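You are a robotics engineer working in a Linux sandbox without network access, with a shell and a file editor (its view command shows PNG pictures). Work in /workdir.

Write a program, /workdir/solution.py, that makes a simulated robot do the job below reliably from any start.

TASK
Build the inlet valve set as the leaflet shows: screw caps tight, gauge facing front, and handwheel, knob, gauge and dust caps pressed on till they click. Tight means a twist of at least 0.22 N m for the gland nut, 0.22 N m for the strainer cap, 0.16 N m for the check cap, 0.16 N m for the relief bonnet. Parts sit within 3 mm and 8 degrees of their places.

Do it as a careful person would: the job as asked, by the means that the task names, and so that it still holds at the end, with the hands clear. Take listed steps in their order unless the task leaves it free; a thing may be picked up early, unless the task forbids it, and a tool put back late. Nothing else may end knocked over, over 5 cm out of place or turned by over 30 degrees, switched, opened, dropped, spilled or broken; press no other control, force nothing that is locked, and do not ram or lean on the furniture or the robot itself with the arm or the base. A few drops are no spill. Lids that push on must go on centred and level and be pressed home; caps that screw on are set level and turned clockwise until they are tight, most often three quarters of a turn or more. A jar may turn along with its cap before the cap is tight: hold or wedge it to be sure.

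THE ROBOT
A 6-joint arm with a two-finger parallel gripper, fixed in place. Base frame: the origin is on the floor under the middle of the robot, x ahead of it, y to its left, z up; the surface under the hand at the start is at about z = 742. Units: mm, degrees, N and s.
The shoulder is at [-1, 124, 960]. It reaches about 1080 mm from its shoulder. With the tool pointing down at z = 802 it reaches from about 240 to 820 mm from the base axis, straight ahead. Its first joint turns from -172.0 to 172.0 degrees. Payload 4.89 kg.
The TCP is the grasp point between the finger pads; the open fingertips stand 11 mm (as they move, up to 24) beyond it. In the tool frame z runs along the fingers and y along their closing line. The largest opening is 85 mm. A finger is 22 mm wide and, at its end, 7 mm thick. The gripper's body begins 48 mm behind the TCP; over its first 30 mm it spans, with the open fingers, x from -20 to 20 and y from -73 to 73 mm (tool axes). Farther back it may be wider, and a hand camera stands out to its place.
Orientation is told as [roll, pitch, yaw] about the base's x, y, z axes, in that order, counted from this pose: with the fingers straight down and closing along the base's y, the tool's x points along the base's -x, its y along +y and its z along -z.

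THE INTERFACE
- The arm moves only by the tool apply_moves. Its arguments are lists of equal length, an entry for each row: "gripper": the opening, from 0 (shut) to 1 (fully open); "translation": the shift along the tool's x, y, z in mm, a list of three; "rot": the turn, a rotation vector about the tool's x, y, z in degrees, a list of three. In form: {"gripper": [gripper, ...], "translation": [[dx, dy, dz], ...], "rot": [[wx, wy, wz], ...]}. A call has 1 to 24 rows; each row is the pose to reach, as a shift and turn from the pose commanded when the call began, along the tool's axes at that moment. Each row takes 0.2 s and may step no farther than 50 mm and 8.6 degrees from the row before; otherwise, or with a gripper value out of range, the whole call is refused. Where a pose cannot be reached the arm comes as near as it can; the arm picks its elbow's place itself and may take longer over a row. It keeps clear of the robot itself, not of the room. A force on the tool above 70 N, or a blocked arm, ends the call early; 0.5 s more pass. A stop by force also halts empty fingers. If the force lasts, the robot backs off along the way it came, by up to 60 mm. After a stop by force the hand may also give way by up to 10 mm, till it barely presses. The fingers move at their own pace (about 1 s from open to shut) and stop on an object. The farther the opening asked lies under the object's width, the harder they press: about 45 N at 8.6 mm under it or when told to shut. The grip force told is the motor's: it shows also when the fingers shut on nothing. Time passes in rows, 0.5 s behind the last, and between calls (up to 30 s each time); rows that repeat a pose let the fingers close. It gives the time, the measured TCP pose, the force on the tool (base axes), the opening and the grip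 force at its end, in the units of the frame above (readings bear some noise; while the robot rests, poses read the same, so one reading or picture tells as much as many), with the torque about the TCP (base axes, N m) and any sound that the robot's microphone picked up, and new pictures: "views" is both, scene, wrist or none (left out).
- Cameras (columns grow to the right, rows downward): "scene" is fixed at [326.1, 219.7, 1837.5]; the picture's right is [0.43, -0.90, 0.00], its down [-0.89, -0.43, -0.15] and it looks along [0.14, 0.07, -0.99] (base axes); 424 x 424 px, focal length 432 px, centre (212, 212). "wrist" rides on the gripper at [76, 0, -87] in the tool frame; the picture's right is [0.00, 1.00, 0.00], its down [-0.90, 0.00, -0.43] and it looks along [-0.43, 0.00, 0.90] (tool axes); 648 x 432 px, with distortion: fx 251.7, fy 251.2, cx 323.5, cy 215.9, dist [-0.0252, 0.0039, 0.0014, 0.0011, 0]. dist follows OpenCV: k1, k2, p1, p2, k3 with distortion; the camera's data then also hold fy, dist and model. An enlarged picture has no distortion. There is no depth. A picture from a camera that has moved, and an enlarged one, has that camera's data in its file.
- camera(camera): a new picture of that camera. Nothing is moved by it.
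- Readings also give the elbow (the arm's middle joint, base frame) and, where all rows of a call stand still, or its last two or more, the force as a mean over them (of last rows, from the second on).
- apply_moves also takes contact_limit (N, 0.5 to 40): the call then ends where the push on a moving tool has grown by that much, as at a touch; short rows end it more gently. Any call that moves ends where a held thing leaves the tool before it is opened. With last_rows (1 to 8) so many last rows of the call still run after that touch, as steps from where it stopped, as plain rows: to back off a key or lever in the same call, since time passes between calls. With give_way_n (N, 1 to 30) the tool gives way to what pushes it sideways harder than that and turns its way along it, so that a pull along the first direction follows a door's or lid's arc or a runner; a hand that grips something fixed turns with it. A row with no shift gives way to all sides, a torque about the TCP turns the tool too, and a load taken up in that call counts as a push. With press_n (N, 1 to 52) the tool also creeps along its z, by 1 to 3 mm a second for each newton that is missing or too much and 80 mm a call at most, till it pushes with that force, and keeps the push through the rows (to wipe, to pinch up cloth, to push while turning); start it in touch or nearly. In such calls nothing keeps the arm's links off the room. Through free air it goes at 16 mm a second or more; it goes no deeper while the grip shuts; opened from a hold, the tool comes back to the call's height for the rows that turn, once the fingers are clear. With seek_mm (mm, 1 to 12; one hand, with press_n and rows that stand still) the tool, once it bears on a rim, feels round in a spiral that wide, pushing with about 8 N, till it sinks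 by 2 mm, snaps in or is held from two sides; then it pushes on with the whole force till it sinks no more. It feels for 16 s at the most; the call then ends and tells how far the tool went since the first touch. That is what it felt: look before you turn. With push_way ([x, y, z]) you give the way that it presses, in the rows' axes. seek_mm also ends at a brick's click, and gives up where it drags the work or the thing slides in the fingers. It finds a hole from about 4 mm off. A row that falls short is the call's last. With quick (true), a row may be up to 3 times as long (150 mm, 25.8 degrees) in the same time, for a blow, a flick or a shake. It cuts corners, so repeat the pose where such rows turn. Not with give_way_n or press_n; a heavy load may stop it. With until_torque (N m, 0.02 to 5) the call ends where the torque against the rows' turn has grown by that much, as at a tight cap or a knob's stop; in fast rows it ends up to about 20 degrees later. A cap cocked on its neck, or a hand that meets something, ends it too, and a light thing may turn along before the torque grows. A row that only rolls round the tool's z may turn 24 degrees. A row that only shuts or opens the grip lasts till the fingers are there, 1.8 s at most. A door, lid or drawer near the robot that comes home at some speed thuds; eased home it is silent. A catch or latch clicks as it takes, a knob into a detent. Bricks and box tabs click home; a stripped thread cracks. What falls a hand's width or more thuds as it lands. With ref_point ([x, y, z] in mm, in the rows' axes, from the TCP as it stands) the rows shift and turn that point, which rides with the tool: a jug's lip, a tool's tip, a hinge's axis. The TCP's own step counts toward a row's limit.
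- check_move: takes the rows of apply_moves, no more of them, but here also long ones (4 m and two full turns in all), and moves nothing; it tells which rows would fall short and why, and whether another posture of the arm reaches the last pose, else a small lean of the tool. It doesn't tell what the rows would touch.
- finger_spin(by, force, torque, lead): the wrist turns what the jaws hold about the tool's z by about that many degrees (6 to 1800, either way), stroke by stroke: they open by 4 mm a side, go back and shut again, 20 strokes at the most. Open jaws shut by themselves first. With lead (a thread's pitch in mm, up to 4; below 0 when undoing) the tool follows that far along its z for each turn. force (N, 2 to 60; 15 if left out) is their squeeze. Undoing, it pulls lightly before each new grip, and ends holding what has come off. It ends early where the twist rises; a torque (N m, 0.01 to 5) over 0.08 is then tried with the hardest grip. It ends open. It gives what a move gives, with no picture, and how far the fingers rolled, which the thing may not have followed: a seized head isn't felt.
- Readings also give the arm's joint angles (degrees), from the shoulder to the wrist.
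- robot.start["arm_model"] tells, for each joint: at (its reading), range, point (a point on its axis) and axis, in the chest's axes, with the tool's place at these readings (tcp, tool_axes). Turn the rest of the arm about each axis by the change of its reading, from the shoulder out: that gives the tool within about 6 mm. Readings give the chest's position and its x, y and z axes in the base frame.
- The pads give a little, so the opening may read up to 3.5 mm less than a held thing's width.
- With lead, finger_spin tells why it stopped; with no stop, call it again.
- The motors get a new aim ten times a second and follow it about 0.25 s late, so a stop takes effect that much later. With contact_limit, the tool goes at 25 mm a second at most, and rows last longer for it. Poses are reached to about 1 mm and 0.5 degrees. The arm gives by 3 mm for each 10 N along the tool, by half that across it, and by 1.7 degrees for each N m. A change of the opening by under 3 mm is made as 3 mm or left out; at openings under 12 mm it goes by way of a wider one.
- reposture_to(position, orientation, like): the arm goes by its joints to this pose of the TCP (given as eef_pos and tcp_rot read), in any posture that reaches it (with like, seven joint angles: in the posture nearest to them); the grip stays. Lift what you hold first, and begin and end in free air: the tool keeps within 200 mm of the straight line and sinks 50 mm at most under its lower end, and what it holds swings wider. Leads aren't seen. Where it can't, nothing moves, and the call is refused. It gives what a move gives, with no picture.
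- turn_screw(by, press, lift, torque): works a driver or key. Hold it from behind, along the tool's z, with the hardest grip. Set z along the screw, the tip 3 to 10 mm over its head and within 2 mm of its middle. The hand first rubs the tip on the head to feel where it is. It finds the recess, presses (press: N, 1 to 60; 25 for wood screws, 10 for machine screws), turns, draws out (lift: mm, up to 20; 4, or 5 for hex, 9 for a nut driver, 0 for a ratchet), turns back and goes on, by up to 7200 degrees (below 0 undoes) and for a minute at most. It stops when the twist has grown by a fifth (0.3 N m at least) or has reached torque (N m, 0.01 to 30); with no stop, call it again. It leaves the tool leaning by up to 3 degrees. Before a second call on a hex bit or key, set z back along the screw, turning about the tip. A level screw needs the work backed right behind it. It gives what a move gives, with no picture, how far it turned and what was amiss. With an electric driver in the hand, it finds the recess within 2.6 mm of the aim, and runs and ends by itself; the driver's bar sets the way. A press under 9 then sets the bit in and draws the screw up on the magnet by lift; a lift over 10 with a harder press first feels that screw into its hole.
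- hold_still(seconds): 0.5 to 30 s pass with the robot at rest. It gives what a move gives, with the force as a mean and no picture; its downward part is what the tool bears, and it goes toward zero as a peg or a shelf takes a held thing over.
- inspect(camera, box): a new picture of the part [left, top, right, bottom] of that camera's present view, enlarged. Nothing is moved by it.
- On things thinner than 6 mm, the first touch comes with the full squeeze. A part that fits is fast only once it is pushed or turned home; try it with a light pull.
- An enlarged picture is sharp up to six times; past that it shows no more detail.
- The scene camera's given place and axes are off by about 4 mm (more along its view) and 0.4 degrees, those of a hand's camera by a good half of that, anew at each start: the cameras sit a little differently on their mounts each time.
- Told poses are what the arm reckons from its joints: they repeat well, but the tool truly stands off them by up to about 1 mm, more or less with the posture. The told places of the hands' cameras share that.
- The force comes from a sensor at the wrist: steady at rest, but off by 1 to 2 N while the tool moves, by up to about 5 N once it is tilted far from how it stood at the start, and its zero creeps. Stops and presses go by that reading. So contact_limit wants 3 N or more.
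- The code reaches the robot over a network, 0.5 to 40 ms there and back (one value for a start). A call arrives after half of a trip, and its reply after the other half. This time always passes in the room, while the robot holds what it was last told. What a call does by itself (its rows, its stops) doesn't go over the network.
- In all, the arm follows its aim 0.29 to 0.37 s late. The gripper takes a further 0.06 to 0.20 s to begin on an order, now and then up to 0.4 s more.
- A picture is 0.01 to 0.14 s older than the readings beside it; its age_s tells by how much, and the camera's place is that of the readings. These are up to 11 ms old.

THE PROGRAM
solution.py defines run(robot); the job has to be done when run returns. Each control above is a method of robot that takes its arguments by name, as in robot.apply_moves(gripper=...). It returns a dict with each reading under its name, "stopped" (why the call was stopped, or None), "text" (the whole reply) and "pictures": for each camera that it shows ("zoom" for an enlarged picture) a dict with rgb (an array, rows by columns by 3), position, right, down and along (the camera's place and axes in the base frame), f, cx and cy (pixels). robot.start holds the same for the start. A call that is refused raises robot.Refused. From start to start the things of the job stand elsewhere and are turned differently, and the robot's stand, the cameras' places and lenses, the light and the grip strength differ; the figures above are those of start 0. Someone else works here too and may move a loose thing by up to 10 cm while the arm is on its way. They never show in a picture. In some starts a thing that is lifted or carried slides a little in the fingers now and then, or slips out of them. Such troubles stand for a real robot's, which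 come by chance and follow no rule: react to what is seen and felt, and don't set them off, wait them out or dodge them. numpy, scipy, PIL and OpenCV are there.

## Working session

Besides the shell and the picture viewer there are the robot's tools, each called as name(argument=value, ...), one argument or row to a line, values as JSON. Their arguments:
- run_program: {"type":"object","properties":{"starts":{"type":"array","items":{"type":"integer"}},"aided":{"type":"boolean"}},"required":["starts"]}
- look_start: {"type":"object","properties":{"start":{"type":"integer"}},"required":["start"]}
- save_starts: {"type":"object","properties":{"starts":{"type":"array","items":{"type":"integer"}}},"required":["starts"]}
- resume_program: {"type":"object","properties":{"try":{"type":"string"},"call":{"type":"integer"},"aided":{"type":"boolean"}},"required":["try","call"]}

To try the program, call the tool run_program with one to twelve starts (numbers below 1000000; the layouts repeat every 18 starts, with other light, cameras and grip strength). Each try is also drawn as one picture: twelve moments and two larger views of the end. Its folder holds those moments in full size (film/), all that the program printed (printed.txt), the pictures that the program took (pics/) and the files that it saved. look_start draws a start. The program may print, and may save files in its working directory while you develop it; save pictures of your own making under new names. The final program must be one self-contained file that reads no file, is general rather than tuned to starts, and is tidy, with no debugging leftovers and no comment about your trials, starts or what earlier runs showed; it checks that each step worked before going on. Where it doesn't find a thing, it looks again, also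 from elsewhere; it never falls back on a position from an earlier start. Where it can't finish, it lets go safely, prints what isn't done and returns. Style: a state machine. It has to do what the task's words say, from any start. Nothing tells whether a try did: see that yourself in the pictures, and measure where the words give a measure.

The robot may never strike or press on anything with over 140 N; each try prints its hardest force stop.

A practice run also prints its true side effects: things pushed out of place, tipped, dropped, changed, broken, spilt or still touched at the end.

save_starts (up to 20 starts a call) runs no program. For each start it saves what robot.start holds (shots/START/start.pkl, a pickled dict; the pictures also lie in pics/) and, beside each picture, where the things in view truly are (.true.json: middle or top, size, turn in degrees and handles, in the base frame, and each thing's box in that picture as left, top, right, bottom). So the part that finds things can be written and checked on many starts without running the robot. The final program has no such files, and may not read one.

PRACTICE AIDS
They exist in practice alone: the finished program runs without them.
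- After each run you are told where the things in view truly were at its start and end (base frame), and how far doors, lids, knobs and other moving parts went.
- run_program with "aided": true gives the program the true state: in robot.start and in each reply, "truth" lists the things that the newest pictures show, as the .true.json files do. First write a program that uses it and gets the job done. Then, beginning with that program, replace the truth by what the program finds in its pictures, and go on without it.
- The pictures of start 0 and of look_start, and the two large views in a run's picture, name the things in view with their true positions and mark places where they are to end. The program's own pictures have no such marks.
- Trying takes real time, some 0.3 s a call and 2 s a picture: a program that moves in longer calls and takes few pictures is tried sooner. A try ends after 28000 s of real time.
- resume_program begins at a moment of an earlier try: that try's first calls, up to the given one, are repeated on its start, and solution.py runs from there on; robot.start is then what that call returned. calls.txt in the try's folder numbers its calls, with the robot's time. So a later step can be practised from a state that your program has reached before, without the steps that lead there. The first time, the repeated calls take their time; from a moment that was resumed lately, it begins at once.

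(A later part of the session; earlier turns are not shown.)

```bash
cd /workdir && cat src/e_find.py
```

```text
# ----------------------------------------------------------------------------- finding things

# The board's frame has x to the right along the board, y away from the robot and z = 0 on its top.
BOARD = np.array([[-380.0, -70], [380, 260]])
BOARD_THICKNESS = 12.0
BENCH_HEIGHT = 750.0
WORK_AREA = np.array([[-490.0, -228], [560, 262]])
WALL = -545.0
BODY_ON_BOARD = Pose([0, 155, 0])
BODY_PLATE = (-164, 93, 164, 193, 5)  # blocks are given as left, front, right, back, height
BODY_BLOCKS = [(-150, 137, 150, 173, 41), (-108, 109, -90, 140, 32), (90, 109, 108, 140, 32)]
BLOCKS = [
    (*BOARD.ravel(), 0), BODY_PLATE, *BODY_BLOCKS,
    *((x, y, x + 29, y + 8, 8) for x in (-172, 143) for y in (84, 194)),  # the stops at the plate's corners
    *((x, y, x + 8, y + 29, 8) for x in (-173, 165) for y in (84, 173)),
    *((-340, 268 + y, 340, 520, 1.9 * y + 10) for y in range(0, 140, 10)),  # the leaning leaflet
    (440, 0, 720, 520, 90),  # the laundry
]
HOLDERS = [  # x, y, radius, height
    (-100, 0, 12.5, 9), (100, 0, 12.5, 9), (205, 150, 7.5, 9), (345, 150, 15, 16),
    (-205, 150, 4, 10), (205, 75, 4, 10), (-275, 75, 9.5, 8), (205, 0, 15.5, 4),
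]


def block(sides):
    return corners((*sides[:2], 0), sides[2:])


def disc(radius):
    return np.uint8(length(grid((-radius, -radius), (radius, radius), 1)) < radius + 0.5)


def grid(low, high, step):
    return np.stack(np.meshgrid(*(np.arange(a, b + 1e-6, step) for a, b in zip(low, high)), indexing="ij"), -1)


def within(points, low, high):
    return ((points >= low) & (points <= high)).all(-1)


class Terrain:
    """The heights of everything on the bench, in 1 mm cells of the board's frame."""

    LOW, HIGH = np.array([-700, -420]), np.array([720, 520])

    def __init__(self, board, hulls):
        self.board = board
        self.heights = np.full(self.HIGH - self.LOW, -BOARD_THICKNESS, np.float32)
        for sides in BLOCKS:
            self.stamp(block(sides))
        for x, y, radius, height in HOLDERS:
            self.stamp(Solid([(radius, 0), (radius, height)], Pose([x, y, 0])).hulls()[0])
        for hull in hulls:
            self.stamp(board.local(hull))
        self.grown = {0: self.heights}

    def stamp(self, points):
        cells = np.int32(np.round(np.clip(points[:, :2], self.LOW, self.HIGH - 1) - self.LOW))
        low, high = cells.min(0), cells.max(0) + 1
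        patch = self.heights[low[0]:high[0], low[1]:high[1]]
        raised = cv2.fillConvexPoly(patch.copy(), cv2.convexHull((cells - low)[:, ::-1]), float(points[:, 2].max()))
        np.maximum(patch, raised, out=patch)

    def height(self, points, margin=0):
        """The z of the highest thing within the margin of each point."""
        if margin not in self.grown:
            self.grown[margin] = cv2.dilate(self.heights, disc(margin))
        cells = np.int32(np.round(np.clip(self.board.local(points)[..., :2], self.LOW, self.HIGH - 1) - self.LOW))
        return self.grown[margin][cells[..., 0], cells[..., 1]] + self.board.p[2]

    def lift(self, points, margin=0):
        """How far the points have to rise to be above all that is within the margin of them."""
        return (self.height(points, margin) - points[:, 2]).max()

    def from_wall(self, points):
        return self.board.local(points)[:, 0].min() - WALL

    def clearance(self, points):
        """How far the points are clear of things at their sides; below 0 if they run into something."""
        clear = -1
        for margin in (0, 2, 4, 7, 12):
            if self.lift(points, margin) > 0 or self.from_wall(points) < margin:
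                break
            clear = margin
        return clear

    def hides(self, points, eye):
        rays = points[:, None] + np.arange(20, 170, 5)[:, None] * unit(eye - points)[:, None]
        return (self.height(rays) > rays[..., 2]).any(1)


def match_board(views, step=5.0):
    """The pose of the wooden rectangle that best matches the views, and how well it does (up to 1)."""
    cells = grid((-500, -1200, BENCH_HEIGHT), (1400, 1200, BENCH_HEIGHT), step)[:, :, 0]
    wood = np.zeros(cells.shape[:2], np.float32)
    for view in views:
        redness, seen = sample(view.tones(1.0), view.project(cells))[..., 1], view.sees(cells)
        middling, high = np.percentile(view.tones(1.0)[..., 1], (40, 96))
        wood = np.maximum(wood, np.float32(seen * np.clip(3 * (redness - middling) / (high - middling) - 0.7, 0, 1)))
    half = (BOARD[1] - BOARD[0]) / 2
    patch = grid((-460, -460, 0), (460, 460, 0), step)[:, :, 0]

    def match(yaw):
        axes = turn(yaw * Z)
        outside = (np.abs(patch @ axes)[..., :2] - half).max(-1)
        template = np.float32(np.clip(-outside / step, -1, 1) * (outside < 40))
        scores = cv2.filter2D(wood, -1, template, borderType=cv2.BORDER_CONSTANT) / (outside < 0).sum()
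        middle = cells[np.unravel_index(scores.argmax(), scores.shape)]
        if axes[:, 1] @ middle < 0:
            axes = turn(180 * Z) @ axes
        return scores.max(), yaw, Pose(middle - axes[:, :2] @ BOARD.mean(0), axes)

    rough = max(map(match, np.arange(0, 180, 6.0)))[1]
    score, _, pose = max(map(match, rough + np.arange(-4, 4.1, 0.5)))
    return pose, score


def match_body(views, rough):
    """The share of the body's edges found, with the body's pose and the camera's offset on its mount."""
    def attempt(offset):
        for view in views:
            view.pose = view.told
        body, _ = fit(BODY, views, rough @ Pose(offset), [10, 10, 0, 0, 0, 1.5], (9, 6, 4, 3))
        change, share = align(BODY, views, lambda change: body.nudged(change[:6]),
                              [5, 5, 5, 0, 0, 1, 3, 3, 3, 0.3, 0.3, 0.3], (3, 3, 2, 2, 1.5, 1.2, 0.8, 0.4, 0.2),
                              camera=lambda change, view: view.told.nudged(change[6:]))
        return share, body.nudged(change[:6]), change[6:]

    found = []
    for side in (0 * X, -Y, Y, -X, X):
        found = best_first(found + [attempt(8 * side + height * Z) for height in (-7, 0, 7)])
        if found[0][0] > 0.47:
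            break
    return found[0]


def colour_cast(views, board):
    """How the hue of the board's wood differs from the usual one."""
    points = board(grid((-370, -60, 0), (370, 80, 0), 10).reshape(1, -1, 3))
    tones = np.vstack([sample(view.tones(0.8), view.project(points))[view.sees(points)] for view in views])
    return np.median(tones, 0)[1:] - USUAL_WOOD


def right_way_up(part, pose):
    """The same pose with the axis upward, if the part is alike at both ends."""
    if part.reversible and pose.axis[2] < 0:
        return pose @ Pose(part.shape.height * Z, DOWN)
    return pose


@functools.cache
def likeness_table(part_hues):
    """How much each hue (see View.hues) speaks for a part, before the bench, the body's plate and the body."""
    hues = grid((-2.56, -2.56), (2.54, 2.54), 0.02).reshape(-1, 2)

    def distance(hue):
        span = np.subtract(hue[1], hue[0])
        return length(hues - hue[0] - np.clip((hues - hue[0]) @ span / (span @ span), 0, 1)[:, None] * span)

    own = np.min([distance(hue) for hue in part_hues], 0)
    bench = np.minimum(distance(WOOD), distance(TABLE)).clip(0, 0.15 + 0.08 * length(part_hues).max())
    other = np.minimum(bench, [bench, distance(PLATE), distance(BRASS)])
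    return np.float32(np.clip(0.45 + 1.5 * (other - own) / (other + own + 0.02), 0, 1))


def best_first(scored):
    return sorted(scored, key=lambda entry: -entry[0])


def silhouette(outlines, size):
    mask = np.zeros((size, size), np.uint8)
    for outline in outlines:
        cv2.fillConvexPoly(mask, cv2.convexHull(np.int32(16 * outline)), 1, shift=4)
    return mask


class Patch:
    """The square of a view round a point, resampled at some pixels for each mm."""

    def __init__(self, view, point, half, density):
        self.view, self.density = view, density
        self.size = 2 * int(half * density) + 1
        self.step = view.scale(point) / density
        self.origin = view.project(point) - self.size // 2 * self.step

    def cut(self, image):
        return sample(image, self.origin + self.step * np.indices((self.size, self.size)).T)

    def project(self, points):
        return (self.view.project(points) - self.origin) / self.step

    def masks(self, shape, pose):
        """Where the shape shows, and the band round that."""
        inside = silhouette(self.project(pose(shape.hulls)), self.size)
        if shape.bore.any():
            top, foot = (silhouette([self.project(pose(shape.bore + z * Z))], self.size) for z in (shape.height, 0))
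            inside -= inside & top & foot
        return inside > 0, cv2.dilate(inside, disc(int(3.4 * self.density))) > inside


class Finder:
    """Finds parts in a set of views by their colour, their silhouette and their edges."""

    def __init__(self, views, terrain, cast, covers=None):
        self.views, self.terrain, self.cast = views, terrain, cast
        self.covers = covers or [(terrain, Pose())]
        self.colours = {view: np.int32(self.backdrop(view)) * 256 ** 2 + view.hues(cast) for view in views}
        self.hues = self.maps = None

    def backdrop(self, view):
        """For each pixel of a view, what is there if no part is: the bench (0), the plate (1) or the body (2)."""
        board, labels = self.terrain.board, np.zeros(view.rgb.shape[:2], np.uint8)
        brass = [*BODY_ON_BOARD(BODY.hulls), *map(block, BODY_BLOCKS)]
        for label, hull in [(1, block(BODY_PLATE))] + [(2, hull) for hull in brass]:
            if view.pose.local(board(hull))[:, 2].min() > 10:
                cv2.fillConvexPoly(labels, cv2.convexHull(np.int32(view.project(board(hull)))), label)
        return labels

    def likeness(self, view, part):
        """For each pixel of a view: how much its hue speaks for the part."""
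        if part.hues != self.hues:
            self.hues = part.hues
            self.maps = {view: likeness_table(part.hues).take(colours) for view, colours in self.colours.items()}
        return self.maps[view]

    def witnesses(self, point):
        """The nearest views that show a point."""
        around = point + 9 * np.vstack([np.eye(3), -np.eye(3)[:2]])
        views = [view for view in self.views
                 if view.sees(around, 15).all() and self.terrain.hides(around, view.pose.p).mean() < 0.5]
        return sorted(views, key=lambda view: length(view.pose.p - point))[:3]

    def spots(self, part):
        """The spots on the bench over which the part's colour shows."""
        board = self.terrain.board
        ground = board(grid((*WORK_AREA[0], 0), (*WORK_AREA[1], 0), 4)[:, :, 0])
        ground[..., 2] = self.terrain.height(ground)
        peak = np.zeros(ground.shape[:2])
        for height in (4, 0.7 * part.shape.height):
            points = ground + height * Z
            seen = np.array([view.sees(points) for view in self.views])
            alike = [sample(self.likeness(view, part), view.project(points)) for view in self.views]
            alike = (seen * alike).sum(0) / np.maximum(seen.sum(0), 1.5)
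            peak = np.maximum(peak, ndimage.gaussian_filter(alike, 1.4) - ndimage.gaussian_filter(alike, 7))
        peak *= ground[..., 2] < board.p[2] + 45
        best = (peak == ndimage.maximum_filter(peak, 7)) & (peak > 0.12)
        return ground[best][np.argsort(-peak[best])][:36]

    def guesses(self, part, spot):
        """Scored poses near a spot in which the part's silhouette covers its colour best."""
        shape = part.shape
        shifts = grid((-24, -24, -16), (24, 24, 12), 2)[:, :, ::2].reshape(-1, 3)
        centre = spot + shape.middle / 2
        frames = []
        for view in self.witnesses(centre):
            small, large = (Patch(view, centre, 1.3 * shape.bound + extra, 0.6) for extra in (6, 42))
            frames.append((small, large.cut(self.likeness(view, part)),
                           large.project(centre + shifts)[None] - small.size // 2))
        found = []
        for tilt in [0, *shape.sides()] + [180] * (not part.reversible):
            yaws = [0] if shape.round and tilt % 180 == 0 else range(0, 180 if part.reversible else 360, 15)
            best = []
            for yaw in yaws:
                pose = shape.resting(self.terrain.board.R @ turn(yaw * Z) @ turn(tilt * X), spot)
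                scores = -0.004 * np.abs(shifts[:, 2])
                for small, alike, offsets in frames:
                    inside, band = small.masks(shape, pose)
                    template = np.float32(inside / max(inside.sum(), 1) - band / max(band.sum(), 1))
                    scores = scores + sample(cv2.matchTemplate(alike, template, cv2.TM_CCORR), offsets)[0] / len(frames)
                best.append((scores.max(), pose.shifted(shifts[scores.argmax()])))
            scores = np.array([score for score, _ in best])
            found += [best[k] for k in np.flatnonzero(scores == ndimage.maximum_filter(scores, 7, mode="wrap"))]
        return best_first(found)[:4]

    def refine(self, part, guess, views):
        """Lays a guess on the edges, at rest as guessed or else leaning on something, and rates it."""
        level, _ = fit(part.shape, views, guess, [3, 3, 3, 0, 0, 8], (2, 1, 0.5, 0.25), covers=self.covers)
        leaning, _ = fit(part.shape, views, guess, [3, 3, 3, 8, 8, 8], (2, 1.3, 0.8, 0.5, 0.25), covers=self.covers)
        doubt = 0.02 if abs(guess.axis[2]) < 0.9 else 0.1 + 0.2 * (angle_between(leaning.axis, level.axis) < 8)
        return best_first([(self.rate(part, level, views), level), (self.rate(part, leaning, views) - doubt, leaning)])[0]

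    def rate(self, part, pose, views):
        return np.mean([self.mark(part, pose, view) for view in views])

    def mark(self, part, pose, view):
        """How well the part in this pose explains a view: about 2 if it is there, and about 1 or less if not."""
        shape = part.shape
        trace = Trace(view, shape, pose, 1.0, self.covers)
        if len(trace.points) <= 5:
            return 0.0
        share = trace.firmness().mean()

        patch = Patch(view, pose(shape.middle), 1.2 * shape.bound + 6, 2.0)
        inside, band = patch.masks(shape, pose)
        alike, tones = patch.cut(self.likeness(view, part)), patch.cut(view.tones(view.blur(pose.p)))
        contrast = alike[inside].mean() - alike[band].mean()

        slope = np.hypot(*map(length, np.gradient(tones, axis=(0, 1))))
        edges = slope ** 4 / (slope ** 4 + 0.08 ** 4) * cv2.dilate(np.uint8(inside), disc(3))
        drawn = np.zeros(inside.shape, np.uint8)
        drawn[tuple(np.int32(np.clip(patch.project(pose(trace.points)) + 0.5, 0, patch.size - 1)).T[::-1])] = 1
        explained = (edges * cv2.dilate(drawn, disc(2))).sum() / (edges.sum() + 1)

        shades = tones[..., 0] - (tones[band, :2].sum(1).mean() - self.cast[0] - USUAL_WOOD[0])
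        amiss = abs(shades[inside].mean() - np.clip(shades[inside].mean(), *part.shade))
        if not shape.round:
            dial = pose @ shape.solids[-1].pose
            facing = np.sign(dial.local(view.pose.p)[2])
            whiteness = np.median(sample(shades, patch.project(dial(12 * RING + 11 * facing * Z))[None]))
            amiss -= facing * np.clip(whiteness - 0.1, -0.2, 0.2)
        return share + contrast + 0.5 * explained - amiss

    def candidates(self, part, spots, expected=()):
        """Rated poses of the part, from the expected ones and from guesses near the spots; the best come first."""
        guesses = []
        for score, pose in best_first(guess for spot in spots for guess in self.guesses(part, spot)):
            if score > 0.25 and not any(similar(pose, other, 6) for other in guesses):
                guesses.append(pose)
        found = []
        for guess in [*expected, *guesses[:12]]:
            views = self.witnesses(guess(part.shape.middle))
            if views:
                found.append(self.refine(part, guess, views))
        return best_first(found)

    def sort_out(self, parts):
        """A pose for each of the parts, or None; the surest sightings claim their spots first."""
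        sightings = []
        for part in parts:
            for rating, pose in self.candidates(part, self.spots(part)):
                middle = pose(part.shape.middle)
                if rating > 0.9 and within(self.terrain.board.local(middle)[:2], *WORK_AREA):
                    doubt = 0.25 * sum(length(middle - miss) < 15 for miss in part.misses)
                    detour = 1e-5 * length(middle - self.terrain.board(BODY_ON_BOARD(SITES[part.site])))
                    sightings.append((rating - doubt - detour, part, pose))
        poses = dict.fromkeys(parts)
        for _, part, pose in best_first(sightings):
            if not poses[part] and not any(place and overlap(part.shape, pose, other.shape, place)
                                           for other, place in poses.items()):
                poses[part] = right_way_up(part, pose)
        return poses

    def on_site(self, part, seat, perch):
        """The part's pose if it shows in its seat, or up to the height of the perch over that; else None."""
        shape, found = part.shape, []
        pose, _ = fit(shape, self.views, seat, [0.7, 0.7, 0.7, 1, 1, 3], (1, 0.5, 0.25), covers=self.covers)
        found.append((self.presence(part, pose) + 0.1, pose))
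        for height in np.linspace(0, perch, int(perch / 5) + 2):
            pose, _ = fit(shape, self.views, seat.shifted(height * Z), [3, 3, 3, 8, 8, 8], (3, 2, 1, 0.5, 0.25),
                          covers=self.covers)
            found.append((self.presence(part, pose), pose))
        rating, pose = best_first(found)[0]
        return pose if rating > 0.58 else None

    def presence(self, part, pose):
        """Like a rating, for a part that may be mostly covered: 1 or more if it is there, and about 0 if not.

        Its edges and its colour speak for it; edges that it should hide speak against it.
        """
        shape, marks = part.shape, []
        for view in self.views:
            edges = Trace(view, shape, pose, 1.0, self.covers).firmness()
            points = pose(shape.surface)
            points = points[view.shows(points, [(shape, pose), *self.covers])]
            if len(edges) <= 5 or not len(points):
                continue
            colour = sample(self.likeness(view, part), view.project(points)[None]).mean()
            if shape.patterned:
                lines = view.project(points[:, None] + np.linspace(-1.5, 1.5, 7)[:, None] * pose.axis)
                colour *= np.mean(np.ptp(sample(view.tones(0.8)[..., 0], lines), axis=1) > 0.05)
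            unhidden = []
            for cover, place in self.covers:
                trace = Trace(view, cover, place, 1.0, [entry for entry in self.covers if entry[0] is not cover])
                unhidden += list(trace.firmness()[~view.shows(place(trace.points), [(shape, pose)])])
            marks.append(edges.mean() + colour - np.mean(unhidden or 0))
        return sum(marks) / len(self.views)
```

```bash
cd /workdir && cat src/g_plan.py src/h_fitter.py
```

```text
# ---------------------------------------------------------------------------- planning grasps

GREATEST_LEAN = 68


def box_skin(low, high, spacing):
    sides = [np.linspace(a, b, int(np.ceil((b - a) / spacing)) + 1) for a, b in zip(low, high)]
    points = np.array(list(itertools.product(*sides)))
    return points[((points == low) | (points == high)).any(1)]


@functools.cache
def ball_skin(radius):
    return radius * unit(box_skin([-radius] * 3, [radius] * 3, 13))


@functools.cache
def hand_skin(gap):
    """Points all over the gripper and its camera, in the tool's axes."""
    return np.vstack([*(box_skin(*box, 3.5 if k < 4 else 8) for k, box in enumerate(finger_boxes(gap))),
                      box_skin((-20, -40, -78), (20, 40, -48), 8),
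                      *(53 * RING + z * Z for z in range(-190, -70, 10)),
                      [76, 0, -87] + ball_skin(33)])


def arm_skin(tool, *gaps):
    """Points all over the hand, at each of these openings, and over the wrist."""
    housings = Wrist(tool.p, tool.axis).housings[:, None] + ball_skin(72)[ball_skin(72)[:, 2] < 10]
    return np.vstack([*(tool(hand_skin(round(gap))) for gap in gaps), *housings])


def lean(tool):
    return angle_between(tool.axis, -Z)


@dataclass
class Hold:
    """A way to hold a part."""

    tool: Pose  # in the part's frame
    width: float
    merit: float = 0.0
    from_above: bool = False

    def overhang(self, pose):
        """How far the hand would reach under the level z = 0 with the part in this pose."""
        return max(0.5 - (pose @ self.tool)(hand_skin(round(self.width)))[:, 2].min(), 0)

    def upright(self):
        """The part's axes when the fingers point straight down."""
        return DOWN @ self.tool.R.T

    def laying(self):
        """The part's axes when it lies on its side with the hand above it."""
        closing = self.tool.R[:, 1]
        return turn(90 * np.sign(np.cross(Z, self.tool.axis) @ closing + 1e-9) * closing)


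def hold_from_above(part):
    width = max(width for _, high, width, closing in part.shape.waists() if high > part.tip and closing[1])
    return Hold(Pose((part.tip + fingertip(width)) * Z, DOWN), width, from_above=True)


@functools.cache
def slanting_holds(shape):
    """Holds from all directions that get enough of the part between the pads."""
    holds = []
    for low, high, width, closing in shape.waists():
        line = np.arange(low + 0.5, high)[:, None] * Z
        tip, fingers = fingertip(width), hand_skin(round(width + 2))
        heights = np.linspace(low + 2, high - 2, int((high - low) / 4) + 1)
        for slant, height, (aside, depth) in itertools.product(range(-180, 180, 5), heights,
                                                               ((0, 12), (0, 4), (-6, 3), (6, 3), (-8, 5), (8, 5))):
            axes = turn(slant * closing) @ swing(Y, closing) @ DOWN
            tool = Pose(height * Z - axes @ [aside, 0, tip - depth], axes)
            between_pads = line[within(tool.local(line), (-10.5, -1, tip - 36), (10.5, 1, tip - 0.5))]
            if len(between_pads) >= min(7, len(line)) and not any(s.encloses(tool(fingers)).any() for s in shape.solids):
                lever = abs(between_pads[:, 2].mean() - 0.45 * shape.height)
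                holds.append(Hold(tool, width, 1.5 * min(len(between_pads), 16) - 0.3 * lever))
    return holds


def end_holds(shape):
    """Holds that take a lying part by its two ends."""
    holds = []
    for side, aside in itertools.product((90, -90), (0, -4, 4, -7, 7)) if shape.round else ():
        axes = turn(side * Z) @ turn(90 * X)
        tool = Pose(shape.middle - axes @ [aside, 0, fingertip(shape.height) - 3], axes)
        holds.append(Hold(tool, shape.height, -abs(aside)))
    return holds


class Planner:
    """Chooses tool poses that the arm reaches and that keep it clear of a terrain."""

    WORTH_OF_CLEARANCE = {0: 0, 2: 25, 4: 36, 7: 42, 12: 45}

    def __init__(self, terrain):
        self.terrain = terrain
        self.board = terrain.board

    def ranked(self, options, room=0):
        """Yields, the best first, the results of feasible options (merit, tool pose, openings, result)."""
        waiting = []
        for merit, tool, gaps, result in best_first(options):
            while waiting and waiting[0][0] >= merit + self.WORTH_OF_CLEARANCE[12]:
                yield waiting.pop(0)[1]
            clearance = self.terrain.clearance(arm_skin(tool, *gaps)) if reachable(tool) else -1
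            if clearance >= room:
                waiting = best_first([*waiting, (merit + self.WORTH_OF_CLEARANCE[clearance], result)])
        yield from (result for _, result in waiting)

    def comfort(self, tool):
        """Favours the camera on the robot's side and an arm that is neither folded nor stretched."""
        strain = max(abs(Wrist(tool.p, tool.axis).stretch - 560) - 150, 0)
        return -4 * tool.R[:, 0] @ self.board.R[:, 1] - 0.1 * strain - 0.2 * max(abs(spin_of(tool)) - 130, 0)

    def frames(self, part):
        """The part's pose, turned about its axis in all ways that look the same."""
        if not part.shape.round:
            return [part.pose]
        axis = part.pose.axis
        level = self.board.R[:, 1] if abs(axis[2]) > 0.9999 else unit(np.cross(axis, Z))
        across = unit(np.cross(level, axis))
        axes = np.column_stack([across, np.cross(axis, across), axis])
        frames = [Pose(part.pose.p, axes @ turn(angle * Z)) for angle in range(0, 180, 15)]
        return [frame for frame in frames if abs(frame.R[2, 1]) < 0.4]

    def grasps(self, part, holds, tilt, room=0):
        """Yields hold, tool pose and opening for taking a part that is to be set down at this tilt."""
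        options = []
        for hold, frame, half_turn in itertools.product(holds, self.frames(part), (0, 180)):
            first_lean = np.degrees(np.arccos(np.clip(-frame.R[2] @ hold.tool.axis, -1, 1)))
            if first_lean >= GREATEST_LEAN:
                continue
            hold = replace(hold, tool=hold.tool @ Pose(R=turn(half_turn * Z)))
            tool = frame @ hold.tool
            fumbles = sum(similar(tool, other, 10) for other in part.fumbles)
            merit = hold.merit + self.comfort(tool) - max(first_lean, abs(lean(hold.tool) - tilt))
            merit -= 30 * abs(tool.R[2, 1]) + 15 * fumbles
            for spare in (14, 7) if fumbles < 3 else ():
                opening = hold.width + spare
                options.append((merit + 2 * spare, tool, (hold.width, opening), (hold, tool, opening)))
        return self.ranked(options, room)

    def placing(self, hold, poses):
        """The best of some (merit, pose) for letting go of a held part."""
        options = []
        for merit, pose in poses:
            tool = pose @ hold.tool
            if lean(tool) < GREATEST_LEAN:
                options.append((merit + self.comfort(tool), tool, (hold.width, hold.width + 12), pose))
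        return next(self.ranked(options), None)

    def free_spots(self, shape, near):
        """Level spots on the board with room round them, and how much each is worth."""
        spots = self.board(grid((-300, -30, 0), (300, 60, 0), 15).reshape(-1, 3))
        room = sum(self.terrain.height(spots, int(shape.radius) + extra) < spots[:, 2] + 0.5 for extra in (8, 18, 30))
        worth = 15 * room - 0.04 * length(spots - near)
        chosen = []
        for merit, spot in best_first(zip(worth[room > 0], spots[room > 0])):
            if all(length(spot - other) > 40 for _, other in chosen):
                chosen.append((merit, spot))
        return chosen[:12]

    def standing_place(self, part, hold):
        """An upright pose on the board, or as near over it as the fingers allow."""
        rise = hold.overhang(Pose()) * 1.1 * Z
        options = itertools.product(self.free_spots(part.shape, part.pose.p), range(0, 360, 15))
        return self.placing(hold, [(merit, Pose(spot + rise, turn(yaw * Z))) for (merit, spot), yaw in options])

    def lying_place(self, part, hold, axes):
        """A pose on the board, tilted like axes(hold), from which a leaning hand can take the part by its top."""
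        shape, poses = part.shape, []
        for (merit, spot), yaw in itertools.product(self.free_spots(shape, part.pose.p), range(0, 360, 20)):
            pose = shape.resting(turn(yaw * Z) @ axes(hold), spot)
            later = [Pose(spot, turn(heading(pose.axis) * Z)) @ Pose([25, 0, 26], turn(slant * Y) @ DOWN)
                     for slant in (58, 45)]
            if self.terrain.lift(pose(shape.skin), 7) < 0.5 and all(
                    reachable(tool) and self.terrain.clearance(arm_skin(tool, hold.width + 14)) >= 4 for tool in later):
                poses.append((merit + self.comfort(later[0]), pose))
        return self.placing(hold, poses)

    def seated(self, part, hold, seat):
        """The part's pose in its seat, turned as suits the hand best."""
        yaws = range(0, 360, 15) if part.shape.round else [0]
        raised = self.placing(hold, [(0, seat.shifted(12 * Z) @ Pose(R=turn(yaw * Z))) for yaw in yaws])
        return raised and raised.shifted(-12 * Z)

    def plans(self, part, seat):
        """Yields ways to bring a part on, the most direct first: hold, tool pose, opening and where to take it."""
        shape = part.shape
        harmless_fall = 10 if shape.height < shape.radius else 0

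        def slanting(upright):
            return [hold for hold in slanting_holds(shape) if (lean(hold.tool) < GREATEST_LEAN) == upright]

        def complete(grasps, destination):
            for hold, tool, opening in itertools.islice(grasps, 12):
                pose = destination(part, hold)
                if pose:
                    yield hold, tool, opening, pose

        into_seat = functools.partial(self.seated, seat=seat)
        if part.pose.axis[2] > 0.7:
            yield from complete(self.grasps(part, [hold_from_above(part)], 0), into_seat)
        righting = [hold for hold in slanting(True) if hold.overhang(Pose()) <= harmless_fall]
        yield from complete(self.grasps(part, righting, 0, room=2), self.standing_place if part.stands else into_seat)
        laying = [hold for hold in slanting(False) if not hold.overhang(shape.resting(hold.laying(), 0 * Z))]
        yield from complete(self.grasps(part, laying, 90), functools.partial(self.lying_place, axes=Hold.laying))
        shifting = end_holds(shape) + [hold for hold in slanting(False) if lean(hold.tool) > 178]
        yield from complete(self.grasps(part, shifting, 90), functools.partial(self.lying_place, axes=Hold.upright))


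# ------------------------------------------------------------------------ moves and looks


class Fitter:
    """What is known of the bench, and the moves and looks that the job's states share."""

    LANE = 50.0  # parts are carried along this line in front of the body, and not over its open ports

    def __init__(self, robot):
        self.robot = robot
        self.arm = Arm(robot)
        self.eye = Eye(self.arm)
        self.parts = leaflet()
        self.board = self.body = self.terrain = self.cast = None
        self.load = self.held = None  # the part in the fingers, and its pose in the tool's axes

    def place_body(self, body):
        self.body, self.board = body, body @ BODY_ON_BOARD.inverse()
        self.terrain = self.terrain_without()

    def place_part(self, part, pose):
        part.pose = pose
        self.terrain = self.terrain_without()

    def terrain_without(self, *absent):
        """The bench with the body and the fitted parts in full detail, and a plain hull round each loose part."""
        hulls = list(self.body(BODY.hulls))
        for part in self.parts:
            if part.pose and part not in absent:
                hulls += map(part.pose, part.shape.hulls if part.done else [part.shape.skin])
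        return Terrain(self.board, hulls)

    def seat(self, part):
        return self.body @ Pose(SITES[part.site] + part.seat * Z)

    def stack(self, part):
        """The shapes and poses of a part's port and of what has been fitted there before it."""
        port = (PORT if part.site in PORTS else NIPPLE, self.body @ Pose(SITES[part.site]))
        earlier = self.parts[:self.parts.index(part)]
        return [port] + [(other.shape, other.pose) for other in earlier if other.site == part.site]

    def attitude(self, yaw):
        """The tool's axes with the fingers down; at yaw 0 the camera is on the robot's side."""
        return self.board.R @ turn((90 + yaw) * Z) @ DOWN

    def outline(self, tool):
        """Points all over the wrist, the hand and its load, or else over all that its fingers can sweep."""
        if self.load:
            return np.vstack([arm_skin(tool, self.arm.gap), (tool @ self.held)(self.load.shape.bulk)])
        return arm_skin(tool, *np.linspace(0, max(self.arm.gap, self.arm.opening), 4))

    def over(self, tool, room, margin=4):
        """The tool pose, raised till there is that much room under the hand and its load."""
        return tool.shifted(max(self.terrain.lift(self.outline(tool), margin) + room, 0) * Z)

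    def travel(self, *goals):
        """Goes straight up, over everything on the way through the goals, and straight down to the last one."""
        start, end = self.arm.aim, goals[-1]
        way = [tool.shifted(max(20 - self.terrain.from_wall(self.outline(tool)), 0) * self.board.R[:, 0])
               for tool in map(uncramped, waypoints([start, *goals]))]
        way = [start, *way, end]
        needed = np.array([self.over(tool, 14, 20).p[2] for tool in way])
        if not self.load:
            needed = np.maximum(needed, self.board.p[2] + 115)
        heights = np.minimum(np.maximum.accumulate(needed), np.maximum.accumulate(needed[::-1])[::-1])
        way = [Pose([*tool.p[:2], height], tool.R) for tool, height in zip(way, heights)]
        self.arm.move(*way, end, stride=28 if self.load else 42)
        self.check_grip()

    def carry_to_body(self, goal):
        start, end = self.board.local([self.arm.aim(self.held.p), goal(self.held.p)])
        if length((end - start)[:2]) < 50:
            return self.travel(goal)
        back = self.board.R[:, 1]
        return self.travel(self.arm.aim.shifted(min(self.LANE - start[1], 0) * back),
                           goal.shifted((self.LANE - end[1]) * back - end[2] * Z), goal)

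    def holding(self):
        return self.load is not None and self.arm.gap > self.arm.opening + 2

    def check_grip(self):
        if self.load and not self.holding():
            raise Setback("the fingers are empty")

    def take(self, part, hold, tool):
        """From over a part, with open fingers: goes down to the tool pose and grips."""
        arm = self.arm
        if arm.feel(tool.p[2] - arm.pose.p[2], limit=5, stride=4):
            if arm.pose.p[2] > tool.p[2] + 2.5:
                raise Setback("the fingers met something on their way down")
            arm.move(arm.pose.shifted(1.5 * Z))
        arm.grip(hold.width - 9)
        if not hold.width - 4.5 < arm.gap < hold.width + 3:
            arm.grip(max(arm.gap, hold.width) + 8)
            raise Setback("the fingers didn't close on the part as expected")
        self.load = part
        self.held = hold.tool.inverse().shifted(arm.pose.local(tool.p) * [1, 0, 1])
        self.place_part(part, None)

    def take_again(self, part):
        """Grips a part where it has been put in."""
        hold = hold_from_above(part)
        tool = Pose(part.pose.p + hold.tool.p, self.attitude(0))
        self.arm.opening = hold.width + 12
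        self.travel(self.over(tool, 8))
        self.take(part, hold, tool)

    def open_fingers(self):
        """Lets go of the load where it is."""
        part, pose = self.load, self.arm.pose @ self.held
        self.load = None
        self.place_part(part, pose)
        self.arm.grip(self.arm.gap + 12)

    def withdraw(self):
        """Takes the empty hand straight up. Leaving a thing that both fingers touched may feel like a slip."""
        goal = self.over(self.arm.aim.shifted(5 * Z), 14)
        try:
            self.arm.move(goal, stride=25)
        except Slip:
            self.arm.move(goal, stride=25)

    def look_round(self, point, height, box, variant):
        """Enlarged views of a box of points, from two places at a height from which the point shows."""
        yaws = np.roll([0, 70, -70, 130, -130], -(variant % 3))
        tools = [Pose([*point[:2], height], self.attitude(yaw)) @ Pose([-10, side, 0])
                 for yaw in yaws for side in (50, -50, 0, 100, -100, 140, -140)]
        tools = [self.over(tool, 20) for tool in tools if self.terrain.from_wall(self.outline(tool)) > 10]
        terrain = self.terrain_without(*(part for part in self.parts if not part.done))
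        tools = sorted(filter(reachable, tools),
                       key=lambda tool: terrain.hides(point + 8 * RING, tool(self.eye.on_tool.p)).mean() > 0.3)
        pair = next(((first, second) for first, second in itertools.combinations(tools, 2)
                     if length(first(self.eye.on_tool.p) - second(self.eye.on_tool.p)) > 80), None)
        if pair is None:
            raise Setback("there is no place to look from")
        views = []
        for tool in sorted(pair, key=lambda tool: length(tool.p - self.arm.pose.p)):
            self.travel(tool)
            views.append(self.eye.zoom(box))
        return views

    def measure_load(self):
        """Looks how the load sits in the fingers: as it was taken, slid down, or swung between the pads."""
        shape, tool = self.load.shape, self.arm.pose
        taken, axes = tool @ self.held, swing(tool.axis, -Z) @ tool.R
        views = [self.eye.close_up(shape, taken, 10)]
        pads = tool((fingertip(self.arm.gap) - 6) * Z)
        guesses = [(taken, [0.7, 0.5, 0.4, 0.3, 0.3, 0], 0.0)]
        guesses += [(taken.shifted(-drop * Z), [0.5, 0.5, 1, 0.3, 0.3, 0], 0.06) for drop in (-2, 2, 4, 6, 8, 10)]
        guesses += [(taken.turned(turn(angle * tool.R[:, 1]), pads), [2, 0.5, 2, 0.5, 4, 0], 0.22 if angle else 0.15)
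                    for angle in (0, -7, 7, -14, 14)]
        found = []
        for guess, slack, doubt in guesses:
            pose, share = fit(shape, views, guess, slack, (slack[2] + 0.4, 0.8, 0.4, 0.2), axes)
            found.append((share - doubt, pose))
        self.held = tool.inverse() @ best_first(found)[0][1]

    def measure_stack(self, part, views, covers=()):
        """Refines the stack (see there) from views of it: the body has some play, and the arm isn't exact."""
        (port, pose), *fitted = self.stack(part)
        seen, _ = fit(port, views, pose, [1, 1, 0, 0, 0, 0], (1.2, 0.7, 0.4, 0.2), covers=[*fitted, *covers])
        return [(shape, place.shifted(seen.p - pose.p)) for shape, place in [(port, pose), *fitted]]

    def measure_target(self):
        """Looks where the load has to go in: the middle of its port, or of the part that guides it."""
        part = self.load
        covers = [(part.shape, self.arm.pose @ self.held)]
        points = np.vstack([pose(shape.skin) for shape, pose in self.stack(part)])
        views = [self.eye.zoom(np.vstack([points + 4 * side for side in RING[::5]]))]
        stack = self.measure_stack(part, views, covers)
        target = stack[0][1]
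        for guide in self.parts:
            for shape, pose in stack if guide.name == part.onto else ():
                if shape is guide.shape:
                    others = [entry for entry in stack if entry[0] is not shape]
                    target, _ = fit(shape, views, pose, [0.4, 0.4, 0, 0, 0, 0], (0.6, 0.3, 0.2), covers=covers + others)
        return np.array([*target.p[:2], self.seat(part).p[2]])

    def lower(self, level, allowance):
        """Feels down till the TCP is within the allowance of a level, working round what is in the way."""
        arm, unloaded = self.arm, self.arm.force
        for attempt in range(6):
            if attempt in (2, 4):
                arm.seek(12)
            else:
                arm.feel(min(level - arm.aim.p[2] - 1.5, -1), limit=8 if attempt else 5, stride=2)
            self.check_grip()
            if arm.pose.p[2] < level + allowance:
                return
            sideways = (arm.force - unloaded) * [1, 1, 0]
            if length(sideways) > 2:
                arm.follow([arm.aim.shifted(unit(sideways) * min(0.3 + 0.1 * length(sideways), 1))] * 2)
        raise Setback("the part doesn't go in")

    def push(self, force, depth):
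        """Pushes down in short steps till something clicks, the force is reached or the depth is used up."""
        arm = self.arm
        lowest = arm.pose.p[2] - depth
        for _ in range(30):
            if arm.clicked or arm.force[2] > force or arm.pose.p[2] < lowest:
                break
            arm.follow([arm.aim.shifted(-step * Z) for step in (1, 2, 2)])
```

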